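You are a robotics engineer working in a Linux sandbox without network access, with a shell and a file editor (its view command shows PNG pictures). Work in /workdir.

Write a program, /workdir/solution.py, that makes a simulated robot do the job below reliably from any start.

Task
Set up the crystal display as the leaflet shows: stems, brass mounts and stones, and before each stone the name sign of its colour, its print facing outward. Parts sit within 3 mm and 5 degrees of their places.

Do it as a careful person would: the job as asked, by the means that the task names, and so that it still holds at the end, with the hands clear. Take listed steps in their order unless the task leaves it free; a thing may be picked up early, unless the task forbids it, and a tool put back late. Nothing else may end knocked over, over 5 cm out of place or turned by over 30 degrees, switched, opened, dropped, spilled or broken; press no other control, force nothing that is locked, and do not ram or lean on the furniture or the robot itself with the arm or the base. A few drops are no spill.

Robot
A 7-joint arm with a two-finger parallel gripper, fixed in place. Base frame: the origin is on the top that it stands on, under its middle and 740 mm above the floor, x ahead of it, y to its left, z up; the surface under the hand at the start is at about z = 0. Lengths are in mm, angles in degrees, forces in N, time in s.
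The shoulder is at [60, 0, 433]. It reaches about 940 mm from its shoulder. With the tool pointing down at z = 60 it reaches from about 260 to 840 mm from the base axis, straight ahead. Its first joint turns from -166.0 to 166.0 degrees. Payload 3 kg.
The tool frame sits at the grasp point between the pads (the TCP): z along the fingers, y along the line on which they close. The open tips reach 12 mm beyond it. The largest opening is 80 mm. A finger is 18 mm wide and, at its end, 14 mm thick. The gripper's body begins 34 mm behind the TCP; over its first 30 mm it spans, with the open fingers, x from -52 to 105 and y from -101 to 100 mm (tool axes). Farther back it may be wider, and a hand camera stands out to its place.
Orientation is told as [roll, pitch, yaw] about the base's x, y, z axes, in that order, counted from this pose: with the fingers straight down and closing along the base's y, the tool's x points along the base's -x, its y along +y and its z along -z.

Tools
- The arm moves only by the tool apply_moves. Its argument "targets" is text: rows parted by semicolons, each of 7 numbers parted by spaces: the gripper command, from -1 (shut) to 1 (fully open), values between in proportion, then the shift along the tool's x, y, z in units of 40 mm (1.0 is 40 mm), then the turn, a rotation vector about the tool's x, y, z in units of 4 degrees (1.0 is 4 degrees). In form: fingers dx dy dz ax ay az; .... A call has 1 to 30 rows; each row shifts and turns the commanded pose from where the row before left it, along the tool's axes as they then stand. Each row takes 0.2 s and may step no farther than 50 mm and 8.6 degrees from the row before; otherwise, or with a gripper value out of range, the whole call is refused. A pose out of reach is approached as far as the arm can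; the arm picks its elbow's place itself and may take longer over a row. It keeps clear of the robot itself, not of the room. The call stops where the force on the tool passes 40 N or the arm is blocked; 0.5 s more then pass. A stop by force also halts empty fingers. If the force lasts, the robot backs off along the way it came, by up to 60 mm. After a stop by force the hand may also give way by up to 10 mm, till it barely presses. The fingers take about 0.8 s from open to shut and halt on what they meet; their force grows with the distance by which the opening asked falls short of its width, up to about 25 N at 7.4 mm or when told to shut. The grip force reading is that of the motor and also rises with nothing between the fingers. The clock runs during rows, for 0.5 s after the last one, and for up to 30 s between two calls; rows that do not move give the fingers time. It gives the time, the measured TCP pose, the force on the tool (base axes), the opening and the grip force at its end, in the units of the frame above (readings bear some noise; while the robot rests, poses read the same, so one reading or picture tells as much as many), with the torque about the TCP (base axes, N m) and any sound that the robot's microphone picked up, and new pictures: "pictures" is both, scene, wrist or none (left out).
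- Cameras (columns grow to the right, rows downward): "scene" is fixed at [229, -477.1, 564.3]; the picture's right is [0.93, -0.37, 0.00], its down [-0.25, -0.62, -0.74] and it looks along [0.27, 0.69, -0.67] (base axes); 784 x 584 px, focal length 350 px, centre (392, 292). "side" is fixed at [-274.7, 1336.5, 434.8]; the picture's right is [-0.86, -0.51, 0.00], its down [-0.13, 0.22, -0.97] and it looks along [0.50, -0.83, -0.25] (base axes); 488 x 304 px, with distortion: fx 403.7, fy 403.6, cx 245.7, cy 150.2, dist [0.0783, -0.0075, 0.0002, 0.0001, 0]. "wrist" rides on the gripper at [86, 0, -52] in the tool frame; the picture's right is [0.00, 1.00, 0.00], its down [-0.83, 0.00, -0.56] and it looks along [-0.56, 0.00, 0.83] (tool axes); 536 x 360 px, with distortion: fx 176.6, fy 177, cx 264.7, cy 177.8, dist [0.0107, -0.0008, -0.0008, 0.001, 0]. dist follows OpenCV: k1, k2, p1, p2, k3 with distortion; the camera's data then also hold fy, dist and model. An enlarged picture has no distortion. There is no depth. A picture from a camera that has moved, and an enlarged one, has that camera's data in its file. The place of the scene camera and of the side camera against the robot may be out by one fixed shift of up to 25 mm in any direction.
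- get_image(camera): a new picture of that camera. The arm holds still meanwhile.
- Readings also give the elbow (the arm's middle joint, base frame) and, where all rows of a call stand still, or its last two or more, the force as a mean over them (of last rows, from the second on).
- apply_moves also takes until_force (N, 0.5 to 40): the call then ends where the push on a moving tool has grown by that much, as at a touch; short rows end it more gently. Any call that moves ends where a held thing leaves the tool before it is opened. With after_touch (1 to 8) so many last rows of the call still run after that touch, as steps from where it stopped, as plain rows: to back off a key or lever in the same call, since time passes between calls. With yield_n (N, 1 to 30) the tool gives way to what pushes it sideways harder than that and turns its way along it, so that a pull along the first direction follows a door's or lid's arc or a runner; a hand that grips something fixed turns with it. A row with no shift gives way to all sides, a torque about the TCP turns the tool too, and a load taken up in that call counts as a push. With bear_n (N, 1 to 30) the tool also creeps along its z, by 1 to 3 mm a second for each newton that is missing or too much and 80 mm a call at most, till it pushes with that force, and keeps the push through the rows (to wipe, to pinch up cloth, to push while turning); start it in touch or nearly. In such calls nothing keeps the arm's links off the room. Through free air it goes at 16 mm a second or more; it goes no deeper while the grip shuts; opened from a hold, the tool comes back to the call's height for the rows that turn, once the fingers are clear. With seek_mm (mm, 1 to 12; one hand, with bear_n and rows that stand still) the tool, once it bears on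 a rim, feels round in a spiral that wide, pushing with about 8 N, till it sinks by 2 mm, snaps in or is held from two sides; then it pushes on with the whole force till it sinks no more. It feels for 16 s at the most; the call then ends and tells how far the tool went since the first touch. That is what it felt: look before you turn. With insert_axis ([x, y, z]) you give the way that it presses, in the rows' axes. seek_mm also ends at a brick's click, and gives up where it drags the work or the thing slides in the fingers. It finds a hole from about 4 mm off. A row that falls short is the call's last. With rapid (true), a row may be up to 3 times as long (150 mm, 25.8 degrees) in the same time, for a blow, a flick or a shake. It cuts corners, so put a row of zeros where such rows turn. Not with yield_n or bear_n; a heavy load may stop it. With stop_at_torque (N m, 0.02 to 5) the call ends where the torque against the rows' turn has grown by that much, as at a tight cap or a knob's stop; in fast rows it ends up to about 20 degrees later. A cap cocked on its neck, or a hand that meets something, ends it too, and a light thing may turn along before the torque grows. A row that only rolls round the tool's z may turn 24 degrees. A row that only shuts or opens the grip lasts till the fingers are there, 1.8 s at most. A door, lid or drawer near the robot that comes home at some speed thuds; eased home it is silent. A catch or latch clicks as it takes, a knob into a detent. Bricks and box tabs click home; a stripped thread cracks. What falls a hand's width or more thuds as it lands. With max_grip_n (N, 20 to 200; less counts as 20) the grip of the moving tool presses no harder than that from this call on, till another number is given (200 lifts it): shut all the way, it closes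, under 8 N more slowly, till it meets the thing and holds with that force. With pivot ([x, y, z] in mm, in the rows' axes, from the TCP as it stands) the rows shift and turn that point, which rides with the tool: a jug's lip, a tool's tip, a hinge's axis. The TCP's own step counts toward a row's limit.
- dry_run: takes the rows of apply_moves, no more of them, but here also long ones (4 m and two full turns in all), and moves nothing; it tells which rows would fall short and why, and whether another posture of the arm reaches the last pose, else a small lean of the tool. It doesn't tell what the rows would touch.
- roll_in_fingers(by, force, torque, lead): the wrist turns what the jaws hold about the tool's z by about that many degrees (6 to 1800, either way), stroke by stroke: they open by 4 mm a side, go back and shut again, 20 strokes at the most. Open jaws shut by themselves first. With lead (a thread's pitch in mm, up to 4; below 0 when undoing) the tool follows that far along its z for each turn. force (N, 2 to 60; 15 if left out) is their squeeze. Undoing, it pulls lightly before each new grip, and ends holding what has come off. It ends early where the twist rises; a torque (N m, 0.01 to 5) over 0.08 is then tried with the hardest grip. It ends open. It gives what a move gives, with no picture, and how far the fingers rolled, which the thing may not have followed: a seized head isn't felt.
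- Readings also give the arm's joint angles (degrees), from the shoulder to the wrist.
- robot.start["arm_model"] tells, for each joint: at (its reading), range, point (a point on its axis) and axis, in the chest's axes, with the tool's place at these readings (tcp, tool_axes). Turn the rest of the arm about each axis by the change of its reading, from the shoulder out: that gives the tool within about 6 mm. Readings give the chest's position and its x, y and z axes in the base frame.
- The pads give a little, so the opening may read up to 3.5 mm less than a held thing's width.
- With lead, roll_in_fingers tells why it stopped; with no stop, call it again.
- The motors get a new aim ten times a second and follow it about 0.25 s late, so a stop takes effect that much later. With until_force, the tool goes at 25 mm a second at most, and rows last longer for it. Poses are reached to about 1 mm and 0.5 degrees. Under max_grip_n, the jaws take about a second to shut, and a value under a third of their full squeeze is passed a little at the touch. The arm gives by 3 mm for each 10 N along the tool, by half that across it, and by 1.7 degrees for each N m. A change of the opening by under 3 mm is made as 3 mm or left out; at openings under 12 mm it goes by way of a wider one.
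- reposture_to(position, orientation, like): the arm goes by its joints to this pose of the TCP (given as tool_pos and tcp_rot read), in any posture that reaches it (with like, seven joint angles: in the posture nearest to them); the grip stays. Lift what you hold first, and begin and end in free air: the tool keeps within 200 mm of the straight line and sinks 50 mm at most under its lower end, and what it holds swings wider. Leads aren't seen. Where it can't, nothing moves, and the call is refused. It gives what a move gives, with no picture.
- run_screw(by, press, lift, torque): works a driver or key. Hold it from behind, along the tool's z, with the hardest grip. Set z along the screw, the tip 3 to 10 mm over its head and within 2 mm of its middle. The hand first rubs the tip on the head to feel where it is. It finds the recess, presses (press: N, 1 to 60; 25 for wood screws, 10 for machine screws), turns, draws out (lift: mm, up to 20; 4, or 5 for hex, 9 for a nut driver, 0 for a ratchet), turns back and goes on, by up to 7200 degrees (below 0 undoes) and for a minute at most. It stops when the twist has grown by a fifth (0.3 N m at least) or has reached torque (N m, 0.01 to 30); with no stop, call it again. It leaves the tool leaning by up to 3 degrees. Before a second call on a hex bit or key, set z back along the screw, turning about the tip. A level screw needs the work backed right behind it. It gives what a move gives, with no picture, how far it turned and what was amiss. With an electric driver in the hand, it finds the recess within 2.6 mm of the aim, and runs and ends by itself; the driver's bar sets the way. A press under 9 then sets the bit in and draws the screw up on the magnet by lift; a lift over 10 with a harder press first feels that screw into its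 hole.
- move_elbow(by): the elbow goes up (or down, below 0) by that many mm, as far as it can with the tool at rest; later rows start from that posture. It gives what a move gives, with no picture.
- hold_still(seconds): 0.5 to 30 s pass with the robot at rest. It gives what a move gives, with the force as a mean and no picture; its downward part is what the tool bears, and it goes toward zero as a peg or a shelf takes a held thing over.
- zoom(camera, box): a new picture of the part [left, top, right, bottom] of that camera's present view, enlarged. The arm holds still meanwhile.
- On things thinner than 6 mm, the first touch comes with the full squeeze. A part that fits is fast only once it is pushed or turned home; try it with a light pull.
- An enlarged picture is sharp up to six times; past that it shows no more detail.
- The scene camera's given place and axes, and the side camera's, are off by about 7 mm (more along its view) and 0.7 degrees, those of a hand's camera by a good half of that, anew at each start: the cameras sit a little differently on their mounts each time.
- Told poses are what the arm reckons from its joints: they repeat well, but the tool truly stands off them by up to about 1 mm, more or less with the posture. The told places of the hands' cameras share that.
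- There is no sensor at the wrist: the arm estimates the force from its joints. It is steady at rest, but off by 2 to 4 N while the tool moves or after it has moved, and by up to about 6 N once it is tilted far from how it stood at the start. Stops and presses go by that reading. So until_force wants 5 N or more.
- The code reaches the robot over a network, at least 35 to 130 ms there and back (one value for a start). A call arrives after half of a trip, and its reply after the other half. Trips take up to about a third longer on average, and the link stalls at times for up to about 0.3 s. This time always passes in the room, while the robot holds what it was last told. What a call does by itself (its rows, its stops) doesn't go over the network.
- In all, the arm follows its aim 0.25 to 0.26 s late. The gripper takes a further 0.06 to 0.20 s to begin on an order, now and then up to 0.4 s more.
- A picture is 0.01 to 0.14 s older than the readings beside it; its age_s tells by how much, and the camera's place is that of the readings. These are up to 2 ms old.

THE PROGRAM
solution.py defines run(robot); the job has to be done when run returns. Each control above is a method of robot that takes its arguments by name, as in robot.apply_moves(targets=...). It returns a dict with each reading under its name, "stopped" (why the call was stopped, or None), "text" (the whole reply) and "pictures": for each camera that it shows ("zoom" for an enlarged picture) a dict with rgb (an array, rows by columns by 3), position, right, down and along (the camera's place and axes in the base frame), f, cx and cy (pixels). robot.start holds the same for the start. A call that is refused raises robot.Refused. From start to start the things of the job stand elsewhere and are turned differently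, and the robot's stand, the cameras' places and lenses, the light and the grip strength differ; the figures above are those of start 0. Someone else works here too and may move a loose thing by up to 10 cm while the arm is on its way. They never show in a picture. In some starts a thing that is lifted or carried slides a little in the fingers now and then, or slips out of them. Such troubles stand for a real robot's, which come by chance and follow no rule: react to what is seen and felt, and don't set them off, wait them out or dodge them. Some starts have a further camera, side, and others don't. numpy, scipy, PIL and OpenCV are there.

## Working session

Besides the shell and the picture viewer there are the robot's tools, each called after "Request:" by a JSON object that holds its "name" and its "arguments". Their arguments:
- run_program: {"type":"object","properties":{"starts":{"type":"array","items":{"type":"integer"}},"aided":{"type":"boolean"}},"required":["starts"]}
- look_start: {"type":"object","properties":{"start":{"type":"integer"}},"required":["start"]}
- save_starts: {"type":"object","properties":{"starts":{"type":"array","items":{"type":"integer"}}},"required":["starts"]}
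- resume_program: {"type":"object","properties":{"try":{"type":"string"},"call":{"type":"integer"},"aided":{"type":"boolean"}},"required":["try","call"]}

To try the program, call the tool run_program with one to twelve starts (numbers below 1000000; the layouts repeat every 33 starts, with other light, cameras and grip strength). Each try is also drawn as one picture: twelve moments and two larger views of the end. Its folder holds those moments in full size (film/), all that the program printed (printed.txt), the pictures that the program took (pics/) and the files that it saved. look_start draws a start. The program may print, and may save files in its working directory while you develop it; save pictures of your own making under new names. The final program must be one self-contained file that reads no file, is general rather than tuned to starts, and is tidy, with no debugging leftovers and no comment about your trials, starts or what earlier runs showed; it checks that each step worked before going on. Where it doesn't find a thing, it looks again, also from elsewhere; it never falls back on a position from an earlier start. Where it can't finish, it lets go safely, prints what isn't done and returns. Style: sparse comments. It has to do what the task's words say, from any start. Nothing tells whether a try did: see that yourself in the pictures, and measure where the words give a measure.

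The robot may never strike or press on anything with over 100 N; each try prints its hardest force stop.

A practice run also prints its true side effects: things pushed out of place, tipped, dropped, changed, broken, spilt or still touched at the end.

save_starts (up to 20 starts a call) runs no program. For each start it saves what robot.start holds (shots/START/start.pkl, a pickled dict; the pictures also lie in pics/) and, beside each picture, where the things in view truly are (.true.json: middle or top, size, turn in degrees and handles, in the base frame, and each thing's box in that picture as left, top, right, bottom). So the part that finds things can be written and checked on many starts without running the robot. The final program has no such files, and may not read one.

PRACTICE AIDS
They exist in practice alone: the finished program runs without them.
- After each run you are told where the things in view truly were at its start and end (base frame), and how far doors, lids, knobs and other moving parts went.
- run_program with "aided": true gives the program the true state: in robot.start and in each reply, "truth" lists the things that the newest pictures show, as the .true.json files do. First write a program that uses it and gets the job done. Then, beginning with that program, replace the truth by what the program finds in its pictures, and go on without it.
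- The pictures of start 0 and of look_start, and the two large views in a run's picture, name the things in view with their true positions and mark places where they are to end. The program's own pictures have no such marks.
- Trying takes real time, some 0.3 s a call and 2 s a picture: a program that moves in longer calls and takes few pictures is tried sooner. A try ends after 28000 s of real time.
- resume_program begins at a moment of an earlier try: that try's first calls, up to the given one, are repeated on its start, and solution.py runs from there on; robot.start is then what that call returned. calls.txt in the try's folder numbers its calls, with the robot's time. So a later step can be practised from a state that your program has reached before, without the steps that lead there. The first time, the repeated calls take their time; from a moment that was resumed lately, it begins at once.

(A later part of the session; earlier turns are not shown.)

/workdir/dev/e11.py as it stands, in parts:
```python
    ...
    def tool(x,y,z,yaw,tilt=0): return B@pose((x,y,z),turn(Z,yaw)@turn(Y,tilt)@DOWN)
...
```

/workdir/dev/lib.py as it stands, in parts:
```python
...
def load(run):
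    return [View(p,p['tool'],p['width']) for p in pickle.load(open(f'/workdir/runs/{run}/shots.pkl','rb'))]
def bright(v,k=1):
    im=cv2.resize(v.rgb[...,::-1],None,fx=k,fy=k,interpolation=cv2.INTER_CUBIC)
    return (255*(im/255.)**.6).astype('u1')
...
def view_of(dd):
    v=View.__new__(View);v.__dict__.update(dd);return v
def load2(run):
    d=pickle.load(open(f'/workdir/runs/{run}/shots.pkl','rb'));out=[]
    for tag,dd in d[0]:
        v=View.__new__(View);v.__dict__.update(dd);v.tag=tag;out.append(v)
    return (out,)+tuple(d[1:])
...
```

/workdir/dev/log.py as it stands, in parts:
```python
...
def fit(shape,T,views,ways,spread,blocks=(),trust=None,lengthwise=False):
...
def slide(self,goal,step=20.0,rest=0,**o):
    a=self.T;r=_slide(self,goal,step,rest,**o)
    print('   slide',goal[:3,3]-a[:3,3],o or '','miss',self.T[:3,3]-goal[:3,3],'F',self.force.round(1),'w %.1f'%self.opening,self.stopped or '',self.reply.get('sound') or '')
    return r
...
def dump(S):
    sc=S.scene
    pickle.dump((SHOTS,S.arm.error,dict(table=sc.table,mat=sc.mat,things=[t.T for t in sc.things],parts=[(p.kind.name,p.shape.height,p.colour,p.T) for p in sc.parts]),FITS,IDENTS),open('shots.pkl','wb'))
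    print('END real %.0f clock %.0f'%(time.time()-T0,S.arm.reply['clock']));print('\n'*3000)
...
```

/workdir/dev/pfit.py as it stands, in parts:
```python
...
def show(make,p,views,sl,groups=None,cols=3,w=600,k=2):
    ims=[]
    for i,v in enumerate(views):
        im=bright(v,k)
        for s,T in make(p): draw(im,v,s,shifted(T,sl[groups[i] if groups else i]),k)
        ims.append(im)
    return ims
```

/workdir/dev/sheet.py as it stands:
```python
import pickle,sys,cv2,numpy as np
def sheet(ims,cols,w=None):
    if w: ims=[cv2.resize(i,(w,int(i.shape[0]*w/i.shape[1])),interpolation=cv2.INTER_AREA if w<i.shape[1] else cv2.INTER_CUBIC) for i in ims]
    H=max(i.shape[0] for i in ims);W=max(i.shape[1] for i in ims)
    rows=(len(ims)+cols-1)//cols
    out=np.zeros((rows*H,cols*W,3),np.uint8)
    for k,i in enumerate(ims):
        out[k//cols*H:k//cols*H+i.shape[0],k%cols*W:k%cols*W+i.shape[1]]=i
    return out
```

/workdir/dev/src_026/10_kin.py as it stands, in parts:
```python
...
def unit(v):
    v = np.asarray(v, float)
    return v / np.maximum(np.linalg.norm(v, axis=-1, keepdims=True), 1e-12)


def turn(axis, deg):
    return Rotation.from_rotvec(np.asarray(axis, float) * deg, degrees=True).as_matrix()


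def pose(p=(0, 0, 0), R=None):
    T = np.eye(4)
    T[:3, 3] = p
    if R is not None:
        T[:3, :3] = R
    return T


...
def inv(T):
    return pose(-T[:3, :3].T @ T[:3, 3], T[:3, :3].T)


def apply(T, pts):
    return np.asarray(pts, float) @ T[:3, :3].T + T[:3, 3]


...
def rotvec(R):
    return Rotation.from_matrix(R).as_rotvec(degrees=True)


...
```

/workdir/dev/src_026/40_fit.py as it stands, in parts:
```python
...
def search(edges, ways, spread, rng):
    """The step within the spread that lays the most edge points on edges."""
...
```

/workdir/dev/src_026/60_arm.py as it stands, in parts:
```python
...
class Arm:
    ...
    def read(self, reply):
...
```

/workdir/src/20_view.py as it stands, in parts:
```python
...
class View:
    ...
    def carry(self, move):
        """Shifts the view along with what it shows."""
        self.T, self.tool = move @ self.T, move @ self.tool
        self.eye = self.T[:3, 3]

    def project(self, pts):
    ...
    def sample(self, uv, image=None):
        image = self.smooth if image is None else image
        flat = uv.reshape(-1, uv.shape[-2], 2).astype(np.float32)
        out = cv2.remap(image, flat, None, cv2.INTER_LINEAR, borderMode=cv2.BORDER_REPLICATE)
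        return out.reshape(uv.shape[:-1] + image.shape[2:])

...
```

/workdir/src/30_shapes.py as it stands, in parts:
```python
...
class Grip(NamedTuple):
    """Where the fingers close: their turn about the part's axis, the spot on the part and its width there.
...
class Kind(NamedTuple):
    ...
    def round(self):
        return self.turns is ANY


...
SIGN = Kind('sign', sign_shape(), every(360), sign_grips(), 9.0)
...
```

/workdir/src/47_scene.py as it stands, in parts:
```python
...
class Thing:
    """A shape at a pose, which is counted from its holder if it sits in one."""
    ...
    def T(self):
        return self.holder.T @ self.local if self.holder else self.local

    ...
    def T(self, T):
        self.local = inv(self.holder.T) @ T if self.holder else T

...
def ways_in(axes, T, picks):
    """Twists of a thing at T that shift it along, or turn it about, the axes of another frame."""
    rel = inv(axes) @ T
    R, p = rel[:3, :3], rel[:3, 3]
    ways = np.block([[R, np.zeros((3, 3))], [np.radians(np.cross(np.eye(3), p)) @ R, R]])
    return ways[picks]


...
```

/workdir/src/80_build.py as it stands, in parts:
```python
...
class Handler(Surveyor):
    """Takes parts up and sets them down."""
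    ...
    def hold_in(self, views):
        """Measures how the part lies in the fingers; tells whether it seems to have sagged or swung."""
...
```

```bash
cd /workdir && n=$(grep -n 'FEEL 90 mm stem False' runs/028_start84/printed.txt | head -1 | cut -d: -f1); sed -n "$((n-75)),$((n+125))p" runs/028_start84/printed.txt | grep -vE "^\s+slide.*\]  miss" | sed -E "s/  +/ /g; s/'until_force': //; s/stopped in row.*changed.*/STOP/" | cut -c1-130 | awk 'NR<60 || /FEEL|HOLD|Trouble|check_seat|SITS/'
```

```text
 truth medium brass stem [ 199. -293. 59.] yaw -150.0 tilt 0
 slide [ 0. 0. -19.68] {7} miss [0.6 0. 6.28] F [0.8 0.8 0.9] w 9.9 STOP
FEEL 90 mm stem True [ 0.26 -0.2 -17.72] toolx [-0.4 0.7] pecks 1
 fit#135 measure STEMS[90].shap score 0.78 seen 0.74 d [-0.1 -0.71 0.02] [0. 0. 0.]
 fit#135 sits STEMS[90].shap score 0.82 seen 0.74 d [ 0. -0. 0.01] [0. 0. 0.]
 fit#135 sits STEMS[90].shap score 0.81 seen 0.74 d [-0.23 -0.48 -4.85] [0.01 0.04 0.01]
SITS 90 mm stem [-0.1 -0.71 0.02] lean 0.0 sway 0.7 [135] err [-1.2 -1.3 0.4] lean 0/0
TAKE 90 mm stem [309. 134. 13.] cost 3.7 (0, 68, 10, 0, 0.0, (0, 0), 0.0, 0.0) tilt 40/40 lean 0 t=1117
 fit#137 check_seat STEM_RACK score 0.95 seen 0.40 d [ 1.49 -0.62 0.11] [ 0. 0. -0.01]
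 fit#137 measure STEMS[90].shap score 0.80 seen 0.90 d [ 0.05 0.36 -0. ] [0. 0. 0.]
 slide [ 2.05 -0.72 -19.37] {10} miss [ 0.85 -0.38 0.77] F [ 0.6 -1.5 0.4] w 23.9 
 fit#138 check_seat STEM_RACK score 0.92 seen 0.45 d [-0.02 0.14 0.08] [0. 0. 0.01]
 fit#138 measure STEMS[90].shap score 0.89 seen 1.00 d [ 0.07 0.39 -0.01] [0. 0. 0.]
 slide [-22.74 -12.22 -30.91] {10} miss [-1.06 -0.18 -0.79] F [ 1.3 -1.1 0.7] w 23.9 
 truth medium brass stem [311. 133. 91.] yaw -89.0 tilt 1
 slide [ 0. 0. 34.] {25} miss [-0.5 -0.5 0.1] F [ 0.8 -0.1 -1.4] w 9.7 
 truth medium brass stem [312. 134. 141.] yaw -89.0 tilt 1
 slide [ 0.5 0.5 49.9] {25} miss [ 0.6 0.3 -0.2] F [-0.4 -1.1 -1.4] w 9.7 
PUT 90 mm stem [ 198.1 -169.6 14.4] on block t=1147
 truth medium brass stem [307. -49. 138.] yaw -98.0 tilt 2
 truth medium brass stem [ 211. -166. 136.] yaw -105.0 tilt 1
 fit#139 hold_in STEMS[90].shap score 0.83 seen 0.85 d [-0.14 -1.05 -0.28] [ 0.08 -0.55 0.44]
 fit#139 hold_in STEMS[90].shap score 0.78 seen 0.86 d [ 2.48 -0.8 -3.41] [-0. -0.61 0. ]
 fit#139 hold_in STEMS[90].shap score 0.84 seen 0.84 d [ 0.04 -0.32 -0.02] [0.1 0. 0.53]
HOLD [139] 90 mm stem [-44.5 -1.3 51.4] err [ 0.6 -0.9 0.9] lean 1/1
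 fit#139 check_seat BASE score 0.84 seen 0.38 d [ 2.17 -0.56 -0.09] [0. 0. 0.07]
 truth medium brass stem [ 199. -170. 98.] yaw -104.0 tilt 0
 slide [-11.2 -3.25 -37.58] {8} miss [-0.2 0.05 -0.02] F [ 0.5 -1.6 0.1] w 9.7 
 fit#140 hold_in STEMS[90].shap score 0.78 seen 0.84 d [ 0.96 -1.11 0.76] [-0.01 0.97 -0.03]
 fit#140 hold_in STEMS[90].shap score 0.71 seen 0.84 d [ 2.01 -1.17 -1.09] [-0. 1.61 0. ]
 fit#140 hold_in STEMS[90].shap score 0.78 seen 0.81 d [-0.65 -0.39 -0.94] [ 0.13 -1.74 0.62]
HOLD [140] 90 mm stem [-42.5 -1.1 53.2] err [-0.5 -0.6 1.2] lean 2/0
 fit#140 check_seat BASE score 0.78 seen 0.33 d [-0.2 0.12 -0.29] [0. 0. 0.03]
 truth medium brass stem [ 201. -169. 78.] yaw -104.0 tilt 2
 slide [ 0.79 0.51 -20.18] {8} miss [ 0.51 -0.01 0.78] F [ 1.9 -1.5 -0.3] w 9.7 
 slide [ 0. 0. -5.18] {6} miss [ 0.2 -0.2 3.98] F [ 0. -2.3 0.6] w 9.7 STOP
 slide [ 0.91 0. -0.58] {8} miss [-0.91 -0. 0.48] F [ 2. -1.1 -1. ] w 9.7 
 slide [ 0. 0. -5.58] {6} miss [0.1 0.1 4.28] F [ 2.2 -0.5 0.5] w 9.7 STOP
 slide [-1.92 -0.69 -0.58] {8} miss [-0.48 -0.21 0.28] F [ 0.8 -0.9 -0.7] w 9.7 
 slide [ 0. 0. -5.78] {6} miss [0.7 0.2 4.18] F [ 1.2 -1.7 0.8] w 9.7 STOP
 slide [ 0.68 -0.42 -0.48] {8} miss [ 0.12 -0.38 0.18] F [ 0.2 -1.4 0.1] w 9.7 
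 slide [ 0. 0. -5.78] {6} miss [-0.3 0.3 4.18] F [ 2. -1. 2.4] w 9.7 STOP
 slide [ 0.72 1.53 -0.28] {8} miss [ 0.68 -0.13 -0.02] F [ 0.4 -0.9 -0.2] w 9.7 
 slide [ 0. 0. -5.48] {6} miss [0.2 0. 4.18] F [ 0.2 -1.6 0.6] w 9.7 STOP
 slide [-1.95 -0.73 -0.38] {8} miss [-0.45 0.13 0.18] F [ 0.4 0.4 -1.1] w 9.7 
 slide [ 0. 0. -5.78] {6} miss [-0.1 -0.1 3.88] F [ 0.8 0.1 -0.4] w 9.7 STOP
FEEL 90 mm stem False [-1.69 0.09 2.28] toolx [-0.8 -0.2] pecks 6
 truth medium brass stem [ 214. -169. 136.] yaw -119.0 tilt 3
 fit#141 hold_in STEMS[90].shap score 0.79 seen 0.84 d [-0.34 -1.31 -0.47] [ 0.08 -1.26 0.5 ]
 fit#141 hold_in STEMS[90].shap score 0.74 seen 0.85 d [ 2.19 -1.02 -3.72] [-0. -1.44 -0. ]
 fit#141 hold_in STEMS[90].shap score 0.82 seen 0.83 d [ 0.09 -0.42 -0.07] [ 0.12 -0.03 0.68]
HOLD [141] 90 mm stem [-45.1 -1.6 50.8] err [ 0.8 -1.3 1.6] lean 2/3
 fit#141 check_seat BASE score 0.83 seen 0.41 d [-0.06 -0.24 0. ] [ 0. 0. -0.]
 slide [-14.07 -0.18 -37.48] {8} miss [-0.43 0.08 0.38] F [ 1.8 -0.8 -0.4] w 9.7 
 fit#142 hold_in STEMS[90].shap score 0.81 seen 0.83 d [ 0.76 -1.32 0.84] [0.08 0.44 0.47]
 fit#142 hold_in STEMS[90].shap score 0.68 seen 0.84 d [ 1.54 -1.1 -1.02] [0. 0.84 0. ]
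 fit#142 hold_in STEMS[90].shap score 0.78 seen 0.82 d [-0.67 -0.36 -1. ] [ 0.11 -1.81 0.57]
HOLD [142] 90 mm stem [-43. -1.6 53. ] err [-1.2 -1. 1.1] lean 2/1
 fit#142 check_seat BASE score 0.76 seen 0.30 d [-0.23 0.23 -0.25] [ 0. 0. -0.02]
FEEL 90 mm stem False [ 2.48 -0.56 2.44] toolx [-0.8 -0. ] pecks 14
Trouble: the 90 mm stem does not go in
HOLD [143] 90 mm stem [-44.3 -0. 52. ] err [-0.4 -0.5 1. ] lean 1/3
 fit#143 check_seat BASE score 0.86 seen 0.35 d [0.68 0.1 0.31] [0. 0. 0.01]
HOLD [144] 90 mm stem [-45.6 -1.4 50.9] err [ 0.7 -0.9 0.5] lean 2/2
 fit#144 check_seat BASE score 0.78 seen 0.30 d [-0.3 0.13 0.01] [ 0. 0. -0.01]
FEEL 90 mm stem True [ -0.67 0.02 -17.76] toolx [-0.6 -0.4] pecks 1
SITS 90 mm stem [ 0.4 -0.26 -0.01] lean 0.0 sway 0.5 [145] err [ 1.4 -1. 0.1] lean 0/0
 fit#147 check_seat STEM_RACK score 0.79 seen 0.38 d [-0.78 -0.41 -0.23] [ 0. 0. -0.24]
 fit#148 check_seat STEM_RACK score 0.78 seen 0.36 d [ 0.1 0.13 -0.01] [ 0. 0. -0.02]
HOLD [149] 60 mm stem [-22.5 -1. 40.2] err [-1. -0.7 0.9] lean 0/0
```

```bash
cd /workdir && n=$(grep -n 'FEEL pink sign False' runs/028_start70/printed.txt | head -1 | cut -d: -f1); sed -n "$((n-80)),$((n+175))p" runs/028_start70/printed.txt | grep -vE "^\s+slide.*\]  miss|fit#.*hold_in" | sed -E "s/  +/ /g; s/'until_force': //; s/stopped in row.*changed.*/STOP/; s/ w [0-9.]+//" | cut -c1-110 | sed -n '/^TAKE pink/,$p' | head -75
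```

```text
(no output)
```

```bash
cd /workdir && cat > dev/cut.sh <<'E'
#!/bin/sh
# cut.sh RUN_startS 'from pattern' lines [width]
sed -n "/$2/,\$p" /workdir/runs/$1/printed.txt | grep -vE "^\s+slide.*\]  miss|fit#.*(hold_in|sits|measure)|^$" | sed -E "s/  +/ /g; s/'until_force': //; s/stopped in row.*changed.*/STOP/; s/ w [0-9.]+//; s/ F \[[^]]*\]//" | cut -c1-${4:-110} | head -$3
E
chmod +x dev/cut.sh; dev/cut.sh 028_start70 '^TAKE pink sign' 62
```

```text
TAKE pink sign [339. -57. 10.] cost 4.0 (90, 28, 4, 0, 0, (0, 0), 0.0, 0.0) tilt 20/20 lean 0 t=398
 fit#60 check_seat SIGN_RACK score 0.83 seen 0.46 d [ 0.16 -0.08 -0.08] [ 0. 0. -0.01]
 slide [ 0.31 0.68 -39.98] {10} miss [ 0.49 0.02 -0.12] 
 fit#61 check_seat SIGN_RACK score 0.83 seen 0.40 d [-0.1 -0.01 0.02] [0. 0. 0.01]
 slide [ -0.96 -11.5 -31.77] {10} miss [-0.14 -0.1 -0.53] 
 truth pink name sign [339. -58. 46.] yaw -93.0 tilt 0
 slide [ 0. 0. 18.] {25} miss [-0.9 -0.2 0. ] 
 truth pink name sign [340. -58. 116.] yaw -93.0 tilt 0
 slide [ 0.9 0.2 70. ] {25} miss [0.9 0.3 0.2] 
PUT pink sign [245.7 231.8 22.7] on block t=415
 truth pink name sign [351. -61. 155.] yaw -93.0 tilt 0
 truth pink name sign [325. 99. 114.] yaw -93.0 tilt 4
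 truth pink name sign [245. 229. 111.] yaw -90.0 tilt 0
HOLD [62] pink sign [-8.8 -0.2 27.6] err [ 0.5 1.7 -1.5] lean 0/0
 fit#62 check_seat BASE score 0.97 seen 0.25 d [ 0.55 -0.01 0.18] [0. 0. 0.07]
 truth pink name sign [246. 230. 72.] yaw -90.0 tilt 0
 slide [ 0.73 1.03 -38.65] {8} miss [-0.13 -0.03 0.15] 
HOLD [63] pink sign [-8.8 0.2 27.9] err [-0.2 1.7 -1.3] lean 0/0
 fit#63 check_seat BASE score 0.96 seen 0.17 d [-0.03 0.2 -0.22] [ 0. 0. -0.01]
 truth pink name sign [247. 231. 52.] yaw -90.0 tilt 0
 slide [ 0.27 0.32 -20.1 ] {8} miss [0.73 0.38 0.3 ] 
 truth pink name sign [246. 230. 48.] yaw -91.0 tilt 0
 slide [ 0. 0. -5.5] {6} miss [-0.1 -0.1 2.2] STOP
 slide [ 0.26 -1.13 -0. ] {8} miss [-0.16 0.23 0. ] 
 slide [ 0. 0. -5.5] {6} miss [ 0.7 -0.5 2.3] STOP
 slide [0.02 0.61 0.1 ] {8} miss [-0.02 -0.61 -0.4 ] 
 truth pink name sign [247. 228. 51.] yaw -90.0 tilt 1
 slide [ 0. 0. -4.9] {6} miss [0.4 0.1 2.2] STOP
 slide [-1.32 1.67 -0.6 ] {8} miss [ 0.22 0.33 -0.9 ] 
 slide [ 0. 0. -5.7] {6} miss [-0.2 -0.1 2.2] STOP
 slide [ 0.92 -0.89 -0.1 ] {8} miss [ 0.28 0.09 -0.2 ] 
 slide [ 0. 0. -5.3] {6} miss [-0.8 -0.2 2.1] STOP
 truth pink name sign [246. 225. 52.] yaw -91.0 tilt 1
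 slide [-0.85 -1.78 -0.2 ] {8} miss [-0.25 -0.32 -0.1 ] 
 truth pink name sign [246. 224. 48.] yaw -91.0 tilt 1
 slide [ 0. 0. -5.6] {6} miss [0.2 0.3 2.1] STOP
FEEL pink sign False [ 0.23 -1.32 2.1 ] toolx [-0. -0.9] pecks 6
 truth pink name sign [246. 226. 72.] yaw -91.0 tilt 2
 truth pink name sign [246. 225. 112.] yaw -91.0 tilt 1
SLID [64] pink sign [-14.2 0.6 33.2] err [ 0. 8.3 -7.7] lean 6/1
 truth pink name sign [234. 225. 124.] yaw -91.0 tilt 1
 slide [-12. 0.16 11.92] {8} miss [-0.7 -0.16 -0.62] 
 slide [ 12.7 0. -11.3] {8} miss [ 0. 0.4 -0.1] 
 truth pink name sign [259. 225. 124.] yaw -91.0 tilt 1
 slide [12. -0.56 12.18] {8} miss [ 0.6 -0.14 0.02] 
 slide [-12.6 0.3 -12.1] {8} miss [-0.5 -0.4 -0.4] 
SLID [65, 66] pink sign [-2.6 -0.1 29.6] err [ 0.1 3.6 -1. ] lean 12/1
 truth pink name sign [253. 243. 150.] yaw -90.0 tilt 11
 truth pink name sign [246. 233. 110.] yaw -90.0 tilt 11
HOLD [65, 66, 67] pink sign [-2.2 0. 29.4] err [0.3 4.6 0.8] lean 0/11
 fit#67 check_seat BASE score 0.97 seen 0.31 d [ 0.09 -0.18 0.38] [ 0. 0. -0.01]
 slide [ -0.11 -5.78 -39.74] {8} miss [-0.09 -0.42 -0.36] 
HOLD [65, 66, 68] pink sign [-2.2 0. 29.4] err [0.2 4.3 0.6] lean 0/11
 fit#68 check_seat BASE score 0.94 seen 0.20 d [-0.16 0.03 -0.39] [ 0. 0. -0.01]
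 slide [ -0.05 0.62 -20.04] {8} miss [ 0.25 -0.02 2.14] STOP
 slide [ 0. 0. -7.64] {6} miss [0.1 1. 6.94] STOP
 slide [-0.11 0.47 -3.64] {8} miss [ 0.41 -0.47 1.94] STOP
 slide [ 0. 0. -5.94] {6} miss [0.3 0.3 4.04] STOP
 slide [ 0.06 -2.38 0.46] {8} miss [0.34 1.68 1.04] 
 slide [ 0. 0. -6.64] {6} miss [0.2 0. 3.54] STOP
 slide [-0.65 1.12 -0.04] {8} miss [0.65 0.38 0.24] 
 truth pink name sign [246. 229. 45.] yaw -89.0 tilt 14
```

```bash
cd /workdir && cat dev/show.py && python dev/show.py 028_start70 62 63 64 65 66 67
```

```text
from lib import *
# show.py run n [n..] : pictures with the fits made on them
V,err,sc,F=load2(sys.argv[1])[:4];ims=[];k=1
for n in map(int,sys.argv[2:]):
    v=V[n];im=bright(v,k)
    last={}
    for f in F:
        if f[0]==n: last.setdefault((f[1],f[2]),f)
    for f in last.values():
        v.T=f[9];v.eye=v.T[:3,3]
        if f[2]!='?': draw(im,v,eval(f[2]),f[4],k,(0,255,0),[Block(*b) for b in f[8]])
    cv2.putText(im,str(n),(5,20),0,.7,(255,255,255));ims.append(im)
tile(ims,min(3,len(ims)) if len(ims)!=4 else 2,(536,360) if len(ims)>4 else (804,540))
```

View /tmp/a.png

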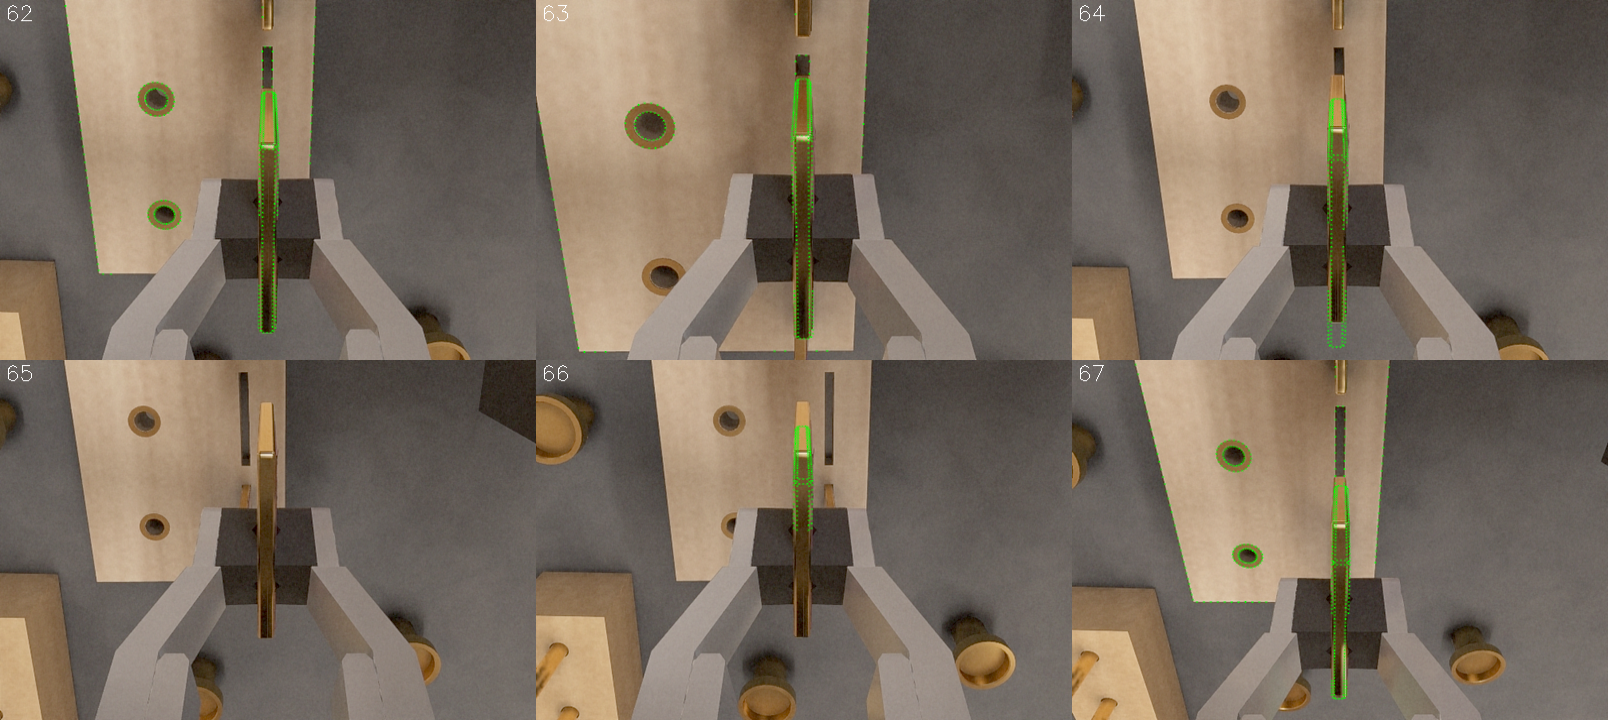

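```bash
cd /workdir && sed -n '/^class Shape/,/^def lathe/p;/^def sign_shape/,/^$/p' src/30_shapes.py | head -90; sed -n '/^class View/,$p' src/20_view.py | head -75; grep -n -A8 '^def ways_in' src/*.py | cut -d- -f3-
```

```text
class Shape:
    """Convex bodies and loops drawn on their faces (anticlockwise from outside), with enclosing blocks."""

    def __init__(self, bodies, blocks, loops=(), crease=0.5):
        self.bodies, self.blocks, self.loops, self.planes = bodies, blocks, loops, []
        edges = []
        for points in bodies:
            hull = ConvexHull(points)
            face, side = np.nonzero(hull.neighbors > np.arange(len(hull.simplices))[:, None])
            n1, n2 = hull.equations[face, :3], hull.equations[hull.neighbors[face, side], :3]
            a, b = (points[hull.simplices[face, (side + k) % 3]] for k in (1, 2))
            fold = (n1 * n2).sum(1)
            edges.append(np.c_[a, b, n1, n2, crease * (fold < 0.93)][fold < 0.99999])
            self.planes.append(np.unique(hull.equations.round(5), axis=0))
        for loop in loops:
            normal = unit(np.cross(loop[1] - loop[0], loop[2] - loop[1]))
            edges.append(np.c_[loop, np.roll(loop, 1, 0), np.tile(np.r_[normal, normal, 1], (len(loop), 1))])
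        self.edges = np.concatenate(edges)
        self.points = np.concatenate(bodies)
        self.faces = np.unique(ConvexHull(self.points).equations[:, :3].round(5), axis=0)
        self.height = self.points[:, 2].max()
        self.middle = (self.points.min(0) + self.points.max(0)) / 2
        self.radius = np.linalg.norm(self.points - self.middle, axis=1).max()

    def hides(self, eye, pts):
        hidden = np.zeros(len(pts), bool)
        for planes in self.planes:
            slope = (pts - eye) @ planes[:, :3].T
            cut = -(planes[:, :3] @ eye + planes[:, 3] + 0.15) / np.where(abs(slope) < 1e-9, 1e-9, slope)
            near, far = np.where(slope < 0, cut, 0).max(1), np.where(slope < 0, 1, cut).min(1)
            hidden |= near < np.minimum(far, 1)
        return hidden

    def skin(self, count):
        """Points that are spread evenly over the edges."""
        pts = np.linspace(self.edges[:, :3], self.edges[:, 3:6], 13).reshape(-1, 3)
        apart, picks = np.linalg.norm(pts - self.middle, axis=1) + 1000, []
        for _ in range(count):
            picks.append(pts[apart.argmax()])
            apart = np.minimum(apart, np.linalg.norm(pts - picks[-1], axis=1))
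        return np.array(picks)

    def over(self, axis):
        """Half a turn about the middle."""
        return pose(self.middle) @ pose(R=turn(axis, 180)) @ pose(-self.middle)

    def outline(self, eye, spacing):
        """Points, directions and weights of the edges seen from eye (all in the shape's frame)."""
        e = self.edges
        front = [((eye - e[:, :3]) * e[:, k:k + 3]).sum(1) > 0 for k in (6, 9)]
        worth = np.where(front[0] != front[1], 1.0, (front[0] & front[1]) * e[:, 12])
        e, worth = e[worth > 0], worth[worth > 0]
        count = np.ceil(np.linalg.norm(e[:, 3:6] - e[:, :3], axis=1) / spacing).astype(int)
        part = (np.arange(count.sum()) - np.repeat(count.cumsum() - count, count) + 0.5) / np.repeat(count, count)
        e, worth, count = (np.repeat(v, count, 0) for v in (e, worth, count))
        run = e[:, 3:6] - e[:, :3]
        pts = e[:, :3] + part[:, None] * run
        way = unit(np.where(e[:, 12:] > 0, run, np.cross(e[:, 6:9] + e[:, 9:12], eye - pts)))
        weight = worth * np.linalg.norm(np.cross(way, unit(eye - pts)), axis=1) * abs((run * way).sum(1)) / count
        keep = weight > 0.02
        if len(self.planes) > 1:
            keep &= ~self.hides(eye, pts)
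        return pts[keep], way[keep], weight[keep]


def slab(depth, length, low, high, loops=()):
    block = box((-depth / 2, -length / 2, low), (depth / 2, length / 2, high))
    return Shape([corners(block)], [block], loops)


def sign_shape():
def sign_shape():
    """A plate with bevelled edges and a print on the side of -x."""
    """A plate with bevelled edges and a print on the side of -x."""
    block = box((-2, -25, 0), (2, 25, 34))
    block = box((-2, -25, 0), (2, 25, 34))
    body = np.concatenate([corners(block.grown(0.7 * (axis - 1))) for axis in (X, Y, Z)])
    body = np.concatenate([corners(block.grown(0.7 * (axis - 1))) for axis in (X, Y, Z)])
    printed = np.array([[-2, 23.6, 11.3], [-2, -23.6, 11.3], [-2, -23.6, 32.8], [-2, 23.6, 32.8]])
    printed = np.array([[-2, 23.6, 11.3], [-2, -23.6, 11.3], [-2, -23.6, 32.8], [-2, 23.6, 32.8]])
    shape = Shape([body], [block], [printed], crease=0.25)
    shape = Shape([body], [block], [printed], crease=0.25)
    shape.faces = np.r_[np.eye(3), -np.eye(3)]
    shape.faces = np.r_[np.eye(3), -np.eye(3)]
    return shape
    return shape



def stem_shape(length):
class View:
    """A picture of the wrist camera, with the pose it was taken from."""

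    def __init__(self, picture, tool, opening):
        self.rgb = np.ascontiguousarray(picture['rgb'])
        axes = np.stack([picture['right'], picture['down'], picture['along']], 1)
        self.told = pose(picture['position'], Rotation.from_matrix(axes).as_matrix())
        self.focal = np.array([picture['f'], picture.get('fy', picture['f'])], float)
        self.centre = np.array([picture['cx'], picture['cy']], float) - 0.5
        self.dist = np.array(picture.get('dist', np.zeros(5)), float)
        self.size = np.array(self.rgb.shape[1::-1])
        self.tool, self.opening = tool, opening
        self.smooth = cv2.GaussianBlur(self.rgb.astype(np.float32), (0, 0), 0.7)
        self.mount(np.eye(4))

    def mount(self, error):
        self.T = self.told @ error
        self.eye = self.T[:3, 3]
        return self

    def carry(self, move):
        """Shifts the view along with what it shows."""
        self.T, self.tool = move @ self.T, move @ self.tool
        self.eye = self.T[:3, 3]

    def project(self, pts):
        c = (pts - self.eye) @ self.T[:3, :3]
        n = c[..., :2] / np.maximum(c[..., 2:], 1e-3)
        if self.dist.any():
            k1, k2, p1, p2, _ = self.dist
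            x, y = np.clip(n[..., 0], -3, 3), np.clip(n[..., 1], -3, 3)
            r2 = x * x + y * y
            k = 1 + k1 * r2 + k2 * r2 * r2
            n = np.stack([x * k + 2 * p1 * x * y + p2 * (r2 + 2 * x * x),
                          y * k + p1 * (r2 + 2 * y * y) + 2 * p2 * x * y], -1)
        return np.clip(n * self.focal + self.centre, -2e4, 2e4)

    def rays(self, uv):
        K = np.array([[self.focal[0], 0, self.centre[0]], [0, self.focal[1], self.centre[1]], [0, 0, 1]])
        n = cv2.undistortPoints(np.asarray(uv, float).reshape(-1, 1, 2), K, self.dist).reshape(-1, 2)
        return unit(np.c_[n, np.ones(len(n))]) @ self.T[:3, :3].T

    def on_level(self, uv, z):
        d = self.rays(uv)
        return self.eye + d * (z - self.eye[2]) / np.minimum(d[:, 2:], -1e-3)

    def inside(self, uv, border=1):
        return ((uv >= border) & (uv <= self.size - 1 - border)).all(-1)

    def sees(self, pts, blocks=()):
        seen = self.inside(self.project(pts), 2)
        for block in [b.moved(self.tool) for b in hand_blocks(self.opening)] + list(blocks):
            seen &= ~block.hides(self.eye, pts)
        return seen

    def sample(self, uv, image=None):
        image = self.smooth if image is None else image
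        flat = uv.reshape(-1, uv.shape[-2], 2).astype(np.float32)
        out = cv2.remap(image, flat, None, cv2.INTER_LINEAR, borderMode=cv2.BORDER_REPLICATE)
        return out.reshape(uv.shape[:-1] + image.shape[2:])

    def colours(self, pts):
        return self.sample(self.project(pts))
src/47_scene.py:77:def ways_in(axes, T, picks):
    """Twists of a thing at T that shift it along, or turn it about, the axes of another frame."""
    rel = inv(axes) @ T
    R, p = rel[:3, :3], rel[:3, 3]
    ways = np.block([[R, np.zeros((3, 3))], [np.radians(np.cross(np.eye(3), p)) @ R, R]])
    return ways[picks]


def level_ways(shape, T):
```

```bash
cd /workdir && cat > dev/t55.py <<'E'
from lib import *
import re
# collect face-grip hold events
ev=[]
for run in ('023','026','028'):
  for d in sorted(glob.glob('/workdir/runs/%s_*'%run)):
    try: V,err,sc,F=load2(d.split('/')[-1])[:4]
    except Exception as e: print(d,e);continue
    first={}
    for f in F:
        if 'hold' in f[1]: first.setdefault(f[0],f)
    ns=[];face=False
    for l in open(d+'/printed.txt'):
        if l.startswith('TAKE'):
            grip=re.search(r'\((.*)\) tilt (\S+)',l);face=' sign' in l and grip[1].split(',')[2]==' 4';ns=[];clean=True
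        m=re.match(r'\s+fit#(\d+) (hold_in|check_hold)',l)
        if m and int(m[1]) not in ns: ns.append(int(m[1]))
        if l.startswith('SLID'): clean=False
        m=re.match(r'FEEL (.*) (True|False) \[(.*?)\].*pecks (\d+)',l)
        if m and face:
            if m[2]=='True' and m[4]=='1' and len(ns)==2 and clean:
                vs=[]
                for n in ns:
                    v=V[n];v.T=first[n][9];v.eye=v.T[:3,3];vs.append({k:x for k,x in v.__dict__.items() if k!='smooth'})
                ev.append(dict(name=d[-11:]+' #%d'%ns[0],views=vs,prior=inv(V[ns[0]].tool)@first[ns[0]][3],fits=[inv(V[n].tool)@first[n][4] for n in ns],grip=grip[1],tilt=grip[2]))
            face=False
pickle.dump(ev,open('/workdir/dev/faceholds.pkl','wb'));print(len(ev))
strips=[]
for e in ev[::2][:36]:
    v=view_of(e['views'][0]);T=v.tool@e['prior']
    c=apply(T,np.array([[0,-25,0],[0,-25,34],[0,25,34],[0,25,0.]]));uv=v.project(c);x=int(uv[:,0].mean())
    im=bright(v,2)[:,2*x-24:2*x+24].copy()
    for u in uv: cv2.line(im,(0,int(2*u[1]+1)),(5,int(2*u[1]+1)),(0,0,255))
    for u in v.project(apply(v.tool@e['fits'][0],np.array([[0,-25,0],[0,-25,34],[0,25,34],[0,25,0.]]))): cv2.line(im,(42,int(2*u[1]+1)),(47,int(2*u[1]+1)),(0,255,0))
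    strips.append(im)
cv2.imwrite('/tmp/a.png',np.hstack(strips))
import collections;print(collections.Counter((e['grip'][4:],e['tilt']) for e in ev))
E
python dev/t55.py
```

```text
/workdir/runs/023_start33 [Errno 2] No such file or directory: '/workdir/runs/023_start33/shots.pkl'
/workdir/runs/023_start34 [Errno 2] No such file or directory: '/workdir/runs/023_start34/shots.pkl'
/workdir/runs/023_start36 [Errno 2] No such file or directory: '/workdir/runs/023_start36/shots.pkl'
/workdir/runs/023_start37 [Errno 2] No such file or directory: '/workdir/runs/023_start37/shots.pkl'
/workdir/runs/023_start38 [Errno 2] No such file or directory: '/workdir/runs/023_start38/shots.pkl'
/workdir/runs/023_start39 [Errno 2] No such file or directory: '/workdir/runs/023_start39/shots.pkl'
/workdir/runs/023_start40 [Errno 2] No such file or directory: '/workdir/runs/023_start40/shots.pkl'
/workdir/runs/023_start41 [Errno 2] No such file or directory: '/workdir/runs/023_start41/shots.pkl'
/workdir/runs/023_start42 [Errno 2] No such file or directory: '/workdir/runs/023_start42/shots.pkl'
/workdir/runs/023_start43 [Errno 2] No such file or directory: '/workdir/runs/023_start43/shots.pkl'
/workdir/runs/023_start45 [Errno 2] No such file or directory: '/workdir/runs/023_start45/shots.pkl'
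/workdir/runs/023_start46 [Errno 2] No such file or directory: '/workdir/runs/023_start46/shots.pkl'
25
Counter({(' 28, 4, 0, 0, (0, 0), 0.0, 0.0', '10/10'): 4, ('28, 4, 0, 0, (0, 0), 0.0, 0.0', '0/0'): 4, ('28, 4, 1.5, 0.0, (0, 12), 6, 0.0', '0/0'): 3, (' 28, 4, 0, 0, (0, 0), 0.0, 0.0', '30/30'): 3, ('28, 4, 0, 0, (0, 0), 0.0, 0.0', '10/10'): 2, ('28, 4, 0, 0, (0, 0), 0.0, 0.0', '20/19'): 1, (' 28, 4, 0, 0, (0, 0), 0.0, 0.0', '29/29'): 1, ('28, 4, 2, -17, (0, 0), 0.0, 0.0', '11/0'): 1, (' 28, 4, 1, 0, (0, 6), 0.0, 0.0', '40/40'): 1, (' 28, 4, 0, 0, (0, 0), 0.0, 0.0', '30/29'): 1, (' 28, 4, 0, 0, (0, 0), 0.0, 0.0', '10/9'): 1, (' 28, 4, 2, 17, (0, 0), 0.0, 0.0', '41/40'): 1, (' 28, 4, 1.5, 0.0, (0, 12), 6, 0.0', '9/9'): 1, ('28, 4, 1.5, 0.0, (0, 12), 6, 0.0', '23/20'): 1})
```

View /tmp/a.png

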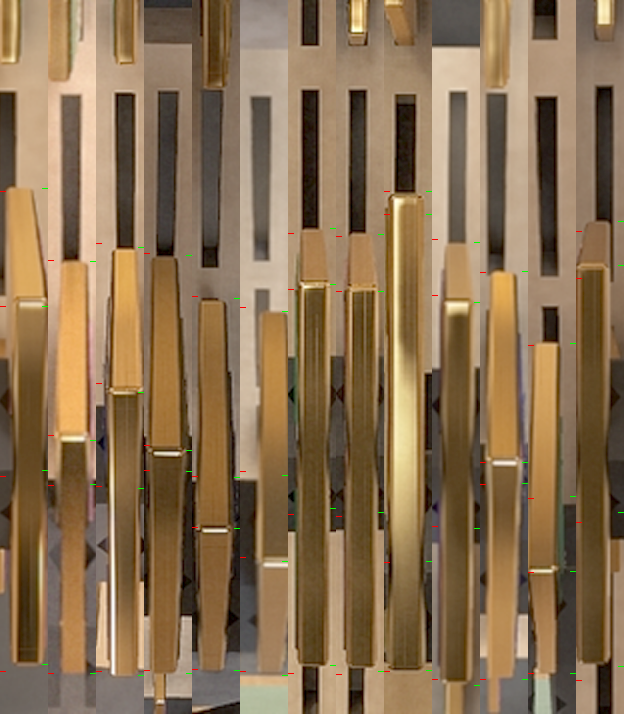

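```bash
cd /workdir && cat > dev/t56.py <<'E'
from lib import *
import types,copy
if len(sys.argv)>1: exec(open(sys.argv[1]).read())
ev=pickle.load(open('/workdir/dev/faceholds.pkl','rb'))
rng=np.random.default_rng(1);FEET=np.array([[0,-25,0],[0,25,0.]])
def trial(e,prior,idx):
    H=Handler.__new__(Handler);vs=[view_of(dict(e['views'][i])) for i in idx]
    H.arm=types.SimpleNamespace(T=vs[-1].tool.copy());H.part=Thing(SIGN.shape,np.eye(4),SIGN,'pink');H.taken=prior;H.grip=Grip(90,28,4)
    s=H.hold_in(vs);return H.held,s
def miss(A,B):
    d=inv(B)@A;return np.r_[d[:3,3],rotvec(d[:3,:3])]
R=[];t=time.time()
for idx in ([0],[1],[0,1]):
    r=np.array([np.r_[miss(h,e['prior']),s] for e in ev for h,s in [trial(e,e['prior'],idx)]])
    print('unmoved',idx,'mean',r.mean(0),'sd',r.std(0),'max',abs(r).max(0))
for e in ev:
    tool=e['views'][0]['tool'];true=e['prior']
    down=unit(np.cross(np.cross(tool[:3,1],-Z),tool[:3,1]));pads=inv(tool)@pose(tool[:3,3],np.stack([np.cross(tool[:3,1],down),tool[:3,1],down],1))
    for kind in range(3):
        dx,sag,sw=[(rng.choice([-1,1])*rng.uniform(2,6),rng.uniform(-2,1),rng.uniform(-3,3)),(rng.uniform(-1,1),rng.uniform(2,12),rng.uniform(-4,4)),(rng.uniform(-4,4),rng.uniform(-2,8),rng.uniform(-22,22))][kind]
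        prior=inv(pads@pose(sag*Z+dx*X,turn(Y,sw))@inv(pads))@true
        h,s=trial(e,prior,[0,1]);m=miss(h,true);ok=abs(m[1])<1.8 and abs(m[3])<2.5 and abs(m[2])<2.5
        R.append((kind,ok))
        if not ok and len(sys.argv)>2: print(e['name'],e['tilt'],np.round([dx,sag,sw]),s,m.round(1))
R=np.array(R);print([R[R[:,0]==k,1].mean() for k in range(3)],'time',time.time()-t)
E
python dev/t56.py
```

```text
unmoved [0] mean [ 0.06 -0.03  0.44 -0.05  0.    0.07  0.  ] sd [0.61 0.66 0.47 0.27 0.22 0.34 0.  ] max [1.27 1.62 2.16 0.66 0.42 0.81 0.  ]
unmoved [1] mean [ 0.06  0.    0.56  0.06  0.01 -0.04  0.  ] sd [0.73 0.68 0.56 0.47 0.26 0.43 0.  ] max [1.35 1.87 2.37 1.81 0.52 1.31 0.  ]
unmoved [0, 1] mean [ 0.03 -0.    0.53  0.01  0.04 -0.02  0.  ] sd [0.7  0.75 0.5  0.35 0.24 0.32 0.  ] max [1.3  1.82 2.29 1.08 0.54 0.95 0.  ]
[np.float64(0.2), np.float64(0.64), np.float64(0.68)] time 59.298455476760864
```

```bash
cd /workdir && cat > dev/x56.py <<'E'
import os
PEN=float(os.environ.get('PEN',0.08));C0=float(os.environ.get('C0',0.07));MIX=float(os.environ.get('MIX',0.5));BL=float(os.environ.get('BL',1.2))
def fit_corners(T, views, pads):
    """Moves a sign that is seen edge-on in its own plane, till its corners lie on edges that all the views show."""
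    along, up, swing = np.mgrid[-12:12.1:0.5, -18:8.1:0.5, -36:36.1].reshape(3, -1, 1)
    spin, rel = np.exp(1j * np.radians(swing)), inv(T)
    eye, pivot = (apply(rel, p) @ [0, 1, 1j] for p in (views[0].eye, pads))
    origin = pivot + along + 1j * up - pivot * spin
    spots = origin + spin * np.array([-24.8 + 0.2j, 24.8 + 0.2j, 24.8 + 33.8j, -24.8 + 33.8j])
    eye = (eye - origin) / spin
    faces = np.c_[-eye.imag, eye.real - 25, eye.imag - 34, -25 - eye.real]
    faces, before = np.clip(faces / 6, -1, 1), np.roll(np.clip(faces / 6, -1, 1), 1, 1)
    shown = np.where(np.minimum(faces, before) > 0, np.minimum(faces, before), np.maximum(faces, before) > 0)
    plane = apply(T, np.moveaxis(np.mgrid[0:1, -70:70:0.2, -50:70:0.2], 0, -1)[0])
    marks = []
    for view in views:
        image = cv2.blur(view.smooth, (7, 1))
        step = np.linalg.norm(np.roll(image, 1, 0) - np.roll(image, -1, 0), axis=2) / (np.linalg.norm(cv2.blur(image,(1,11)), axis=2) + 40)
        step=step**2/(step**2+C0**2)
        marks.append(view.sample(view.project(plane), ndimage.gaussian_filter1d(step, BL, 0)))
    marks = MIX*np.min(marks, 0)+(1-MIX)*np.mean(marks,0)
    at = marks[np.rint(spots.real * 5 + 350).astype(int).clip(0, 699), np.rint(spots.imag * 5 + 250).astype(int).clip(0, 599)]
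    k = ((shown * (at - 0.3)).sum(1) - PEN * np.log(1 + along ** 2 + up ** 2 + swing ** 2 / 2)[:, 0]).argmax()
    return T @ pose([0, origin[k, 0].real, origin[k, 0].imag], turn(X, swing[k, 0]))

def hold_in(self, views):
    shape, tool = self.part.shape, self.arm.T
    for view in views:
        view.carry(tool @ inv(view.tool))
    def refined(T):
        return fit(shape, T, views, ways_in(tool, T, range(6)), (.7, 1, .7, .2, 1, .2), (), (0.5, 0.4, 0.6, 0.15, 0.7, .15), True)
    T=fit_corners(tool@self.taken,views,apply(tool,3*Z))
    s=abs(apply(T-tool@self.taken,shape.points)).max()>2.5
    if os.environ.get('REF','1')=='1': T=refined(T).T
    self.held=inv(tool)@T
    return s
Handler.hold_in=hold_in
E
python dev/t56.py dev/x56.py v & REF=0 python dev/t56.py dev/x56.py > /tmp/b.txt; wait; cat /tmp/b.txt
```

```text
unmoved [0] mean [0.07 0.16 0.8  0.33 0.   0.01 0.08] sd [0.65 1.19 0.66 1.45 0.03 0.06 0.27] max [1.2  3.08 2.93 6.92 0.07 0.11 1.  ]
unmoved [1] mean [ 0.02 -0.03  0.78  0.27  0.   -0.    0.08] sd [0.76 1.   0.74 0.77 0.04 0.06 0.27] max [1.33 2.01 2.72 2.74 0.13 0.17 1.  ]
unmoved [0, 1] mean [ 0.03 -0.03  0.66  0.11  0.   -0.    0.  ] sd [0.72 0.93 0.54 0.64 0.05 0.07 0.  ] max [1.29 1.98 2.25 1.73 0.13 0.19 0.  ]
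026_start42 #29 29/29 [ 0.  9. -1.] True [0.  2.7 9.6 0.4 0.  0. ]
026_start48 #26 40/40 [  1.   4. -21.] True [ 1.1 -0.1  0.4  2.8 -0.  -0.1]
026_start51 #45 0/0 [-5. -1. -1.] True [ 0.2 -3.1  6.1  2.8  0.1 -0.2]
026_start51 #45 0/0 [-1.  7. -1.] True [ 0.3 -3.2  6.4  3.1  0.1 -0.2]
026_start51 #45 0/0 [  3.   3. -10.] True [ 0.4 -4.1  7.8  3.9  0.1 -0.1]
026_start51 #59 10/9 [ 0.  8. -3.] True [-0.4  4.2  9.1 -3.6 -0.  -0. ]
026_start51 #180 41/40 [-6. -2. -2.] True [-0.2  2.6  1.4  6.7 -0.  -0. ]
026_start51 #180 41/40 [ 0. 10. -2.] True [-0.2  2.4  1.   6.7 -0.  -0. ]
026_start51 #180 41/40 [-2. -2. -9.] True [-0.2  2.6  1.2  7.  -0.  -0. ]
028_start36 #27 9/9 [ 1.  9. -1.] True [-0.8  4.1  7.9 -1.9 -0.   0. ]
028_start36 #34 30/30 [ 0.  7. -1.] False [-0.5  0.9  7.   0.5 -0.   0.1]
028_start36 #34 30/30 [ 3.  7. 18.] True [ -0.5  -9.5   8.  -13.9  -0.   -0. ]
028_start84 #60 23/20 [-3.  2. 14.] True [ 0.8 -5.1  6.   6.  -0.1  0. ]
028_start84 #85 30/30 [ 3. -0.  3.] True [-1.3  2.   0.1  0.   0.  -0. ]
028_start84 #85 30/30 [-0.  5.  4.] True [-0.9  3.4 10.5 -1.   0.1  0. ]
028_start84 #85 30/30 [ 2.  1. 10.] True [-1.3  2.   0.1  0.1  0.  -0. ]
[np.float64(0.88), np.float64(0.72), np.float64(0.76)] time 19.759805917739868
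unmoved [0] mean [ 0.    0.32  0.64  0.56 -0.   -0.    0.08] sd [0.   1.15 0.74 1.5  0.   0.   0.27] max [0.   3.04 3.03 7.   0.   0.   1.  ]
unmoved [1] mean [-0.    0.1   0.6   0.48 -0.    0.    0.08] sd [0.   0.91 0.7  0.9  0.   0.   0.27] max [0.   1.95 2.51 3.   0.   0.   1.  ]
unmoved [0, 1] mean [-0.    0.09  0.47  0.4  -0.    0.    0.  ] sd [0.   0.86 0.53 0.85 0.   0.   0.  ] max [0.   1.93 2.   2.   0.   0.   0.  ]
[np.float64(0.8), np.float64(0.64), np.float64(0.68)] time 15.359586477279663
```

```bash
cd /workdir && for p in "0.03 0.07 0.5 1.2" "0.03 0.14 0.5 1.2" "0.03 0.14 1 1.2" "0.03 0.25 0.5 1.2" "0.015 0.14 0.5 1.2" "0.03 0.14 0.5 0.6" "0.05 0.14 0.5 0.6" "0.03 0.25 0 0.6"; do echo $p; done | xargs -P2 -L1 sh -c 'echo "$0 $1 $2 $3: $(PEN=$0 C0=$1 MIX=$2 BL=$3 OMP_NUM_THREADS=1 python dev/t56.py dev/x56.py | sed -E "s/mean.*sd/sd/; s/unmoved//" | tail -3 | tr "\n" " ")"'
```

```text
0.03 0.07 0.5 1.2:  [1] sd [0.75 2.27 2.46 3.28 0.05 0.07 0.45] max [ 1.23  7.51  7.91 14.99  0.13  0.17  1.  ]  [0, 1] sd [0.72 1.09 0.5  1.43 0.05 0.07 0.2 ] max [1.29 2.88 2.25 6.75 0.13 0.19 1.  ] [np.float64(0.8), np.float64(0.76), np.float64(0.76)] time 16.090062379837036 
0.03 0.14 0.5 1.2:  [1] sd [0.75 3.26 4.5  1.82 0.05 0.07 0.47] max [ 1.23 12.74 17.71  5.85  0.13  0.17  1.  ]  [0, 1] sd [0.71 1.87 2.42 2.02 0.05 0.08 0.4 ] max [1.29 5.51 7.25 6.59 0.13 0.19 1.  ] [np.float64(0.8), np.float64(0.48), np.float64(0.56)] time 16.148505687713623 
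0.03 0.25 0.5 1.2:  [1] sd [0.73 6.64 5.46 8.03 0.05 0.06 0.5 ] max [ 1.23 26.85 17.71 36.16  0.13  0.17  1.  ]  [0, 1] sd [0.7  3.39 4.36 4.93 0.05 0.07 0.47] max [ 1.29 14.99 11.47 18.43  0.13  0.19  1.  ] [np.float64(0.48), np.float64(0.36), np.float64(0.28)] time 15.245967864990234 
0.03 0.14 1 1.2:  [1] sd [0.75 3.26 4.5  1.82 0.05 0.07 0.47] max [ 1.23 12.74 17.71  5.85  0.13  0.17  1.  ]  [0, 1] sd [0.71 1.86 2.38 2.03 0.05 0.07 0.37] max [1.29 5.51 7.91 6.59 0.13 0.19 1.  ] [np.float64(0.68), np.float64(0.52), np.float64(0.4)] time 15.362390995025635 
0.015 0.14 0.5 1.2:  [1] sd [0.75 4.41 5.28 3.48 0.05 0.07 0.5 ] max [ 1.23 15.08 17.71 13.94  0.13  0.17  1.  ]  [0, 1] sd [0.7  3.5  3.74 3.56 0.05 0.08 0.45] max [ 1.29 14.99 11.47 14.12  0.13  0.19  1.  ] [np.float64(0.68), np.float64(0.44), np.float64(0.56)] time 15.04337453842163 
0.03 0.14 0.5 0.6:  [1] sd [0.75 3.46 4.86 2.09 0.06 0.07 0.5 ] max [ 1.23 12.74 17.71  5.85  0.22  0.18  1.  ]  [0, 1] sd [0.71 2.32 3.15 2.34 0.05 0.08 0.48] max [1.29 5.51 7.94 6.59 0.13 0.22 1.  ] [np.float64(0.6), np.float64(0.24), np.float64(0.2)] time 15.306228399276733 
0.05 0.14 0.5 0.6:  [1] sd [0.77 2.3  2.68 2.01 0.05 0.06 0.48] max [1.23 5.69 7.84 5.85 0.13 0.17 1.  ]  [0, 1] sd [0.7  2.15 2.92 2.15 0.05 0.08 0.45] max [1.29 5.51 7.94 6.59 0.13 0.22 1.  ] [np.float64(0.68), np.float64(0.28), np.float64(0.28)] time 14.55194878578186 
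0.03 0.25 0 0.6:  [1] sd [0.75 6.44 4.14 8.42 0.05 0.06 0.5 ] max [ 1.23 26.85 11.25 36.16  0.13  0.17  1.  ]  [0, 1] sd [0.69 2.37 3.29 4.94 0.06 0.08 0.5 ] max [ 1.23  5.89 10.12 21.84  0.15  0.19  1.  ] [np.float64(0.4), np.float64(0.12), np.float64(0.2)] time 14.445598125457764 
```

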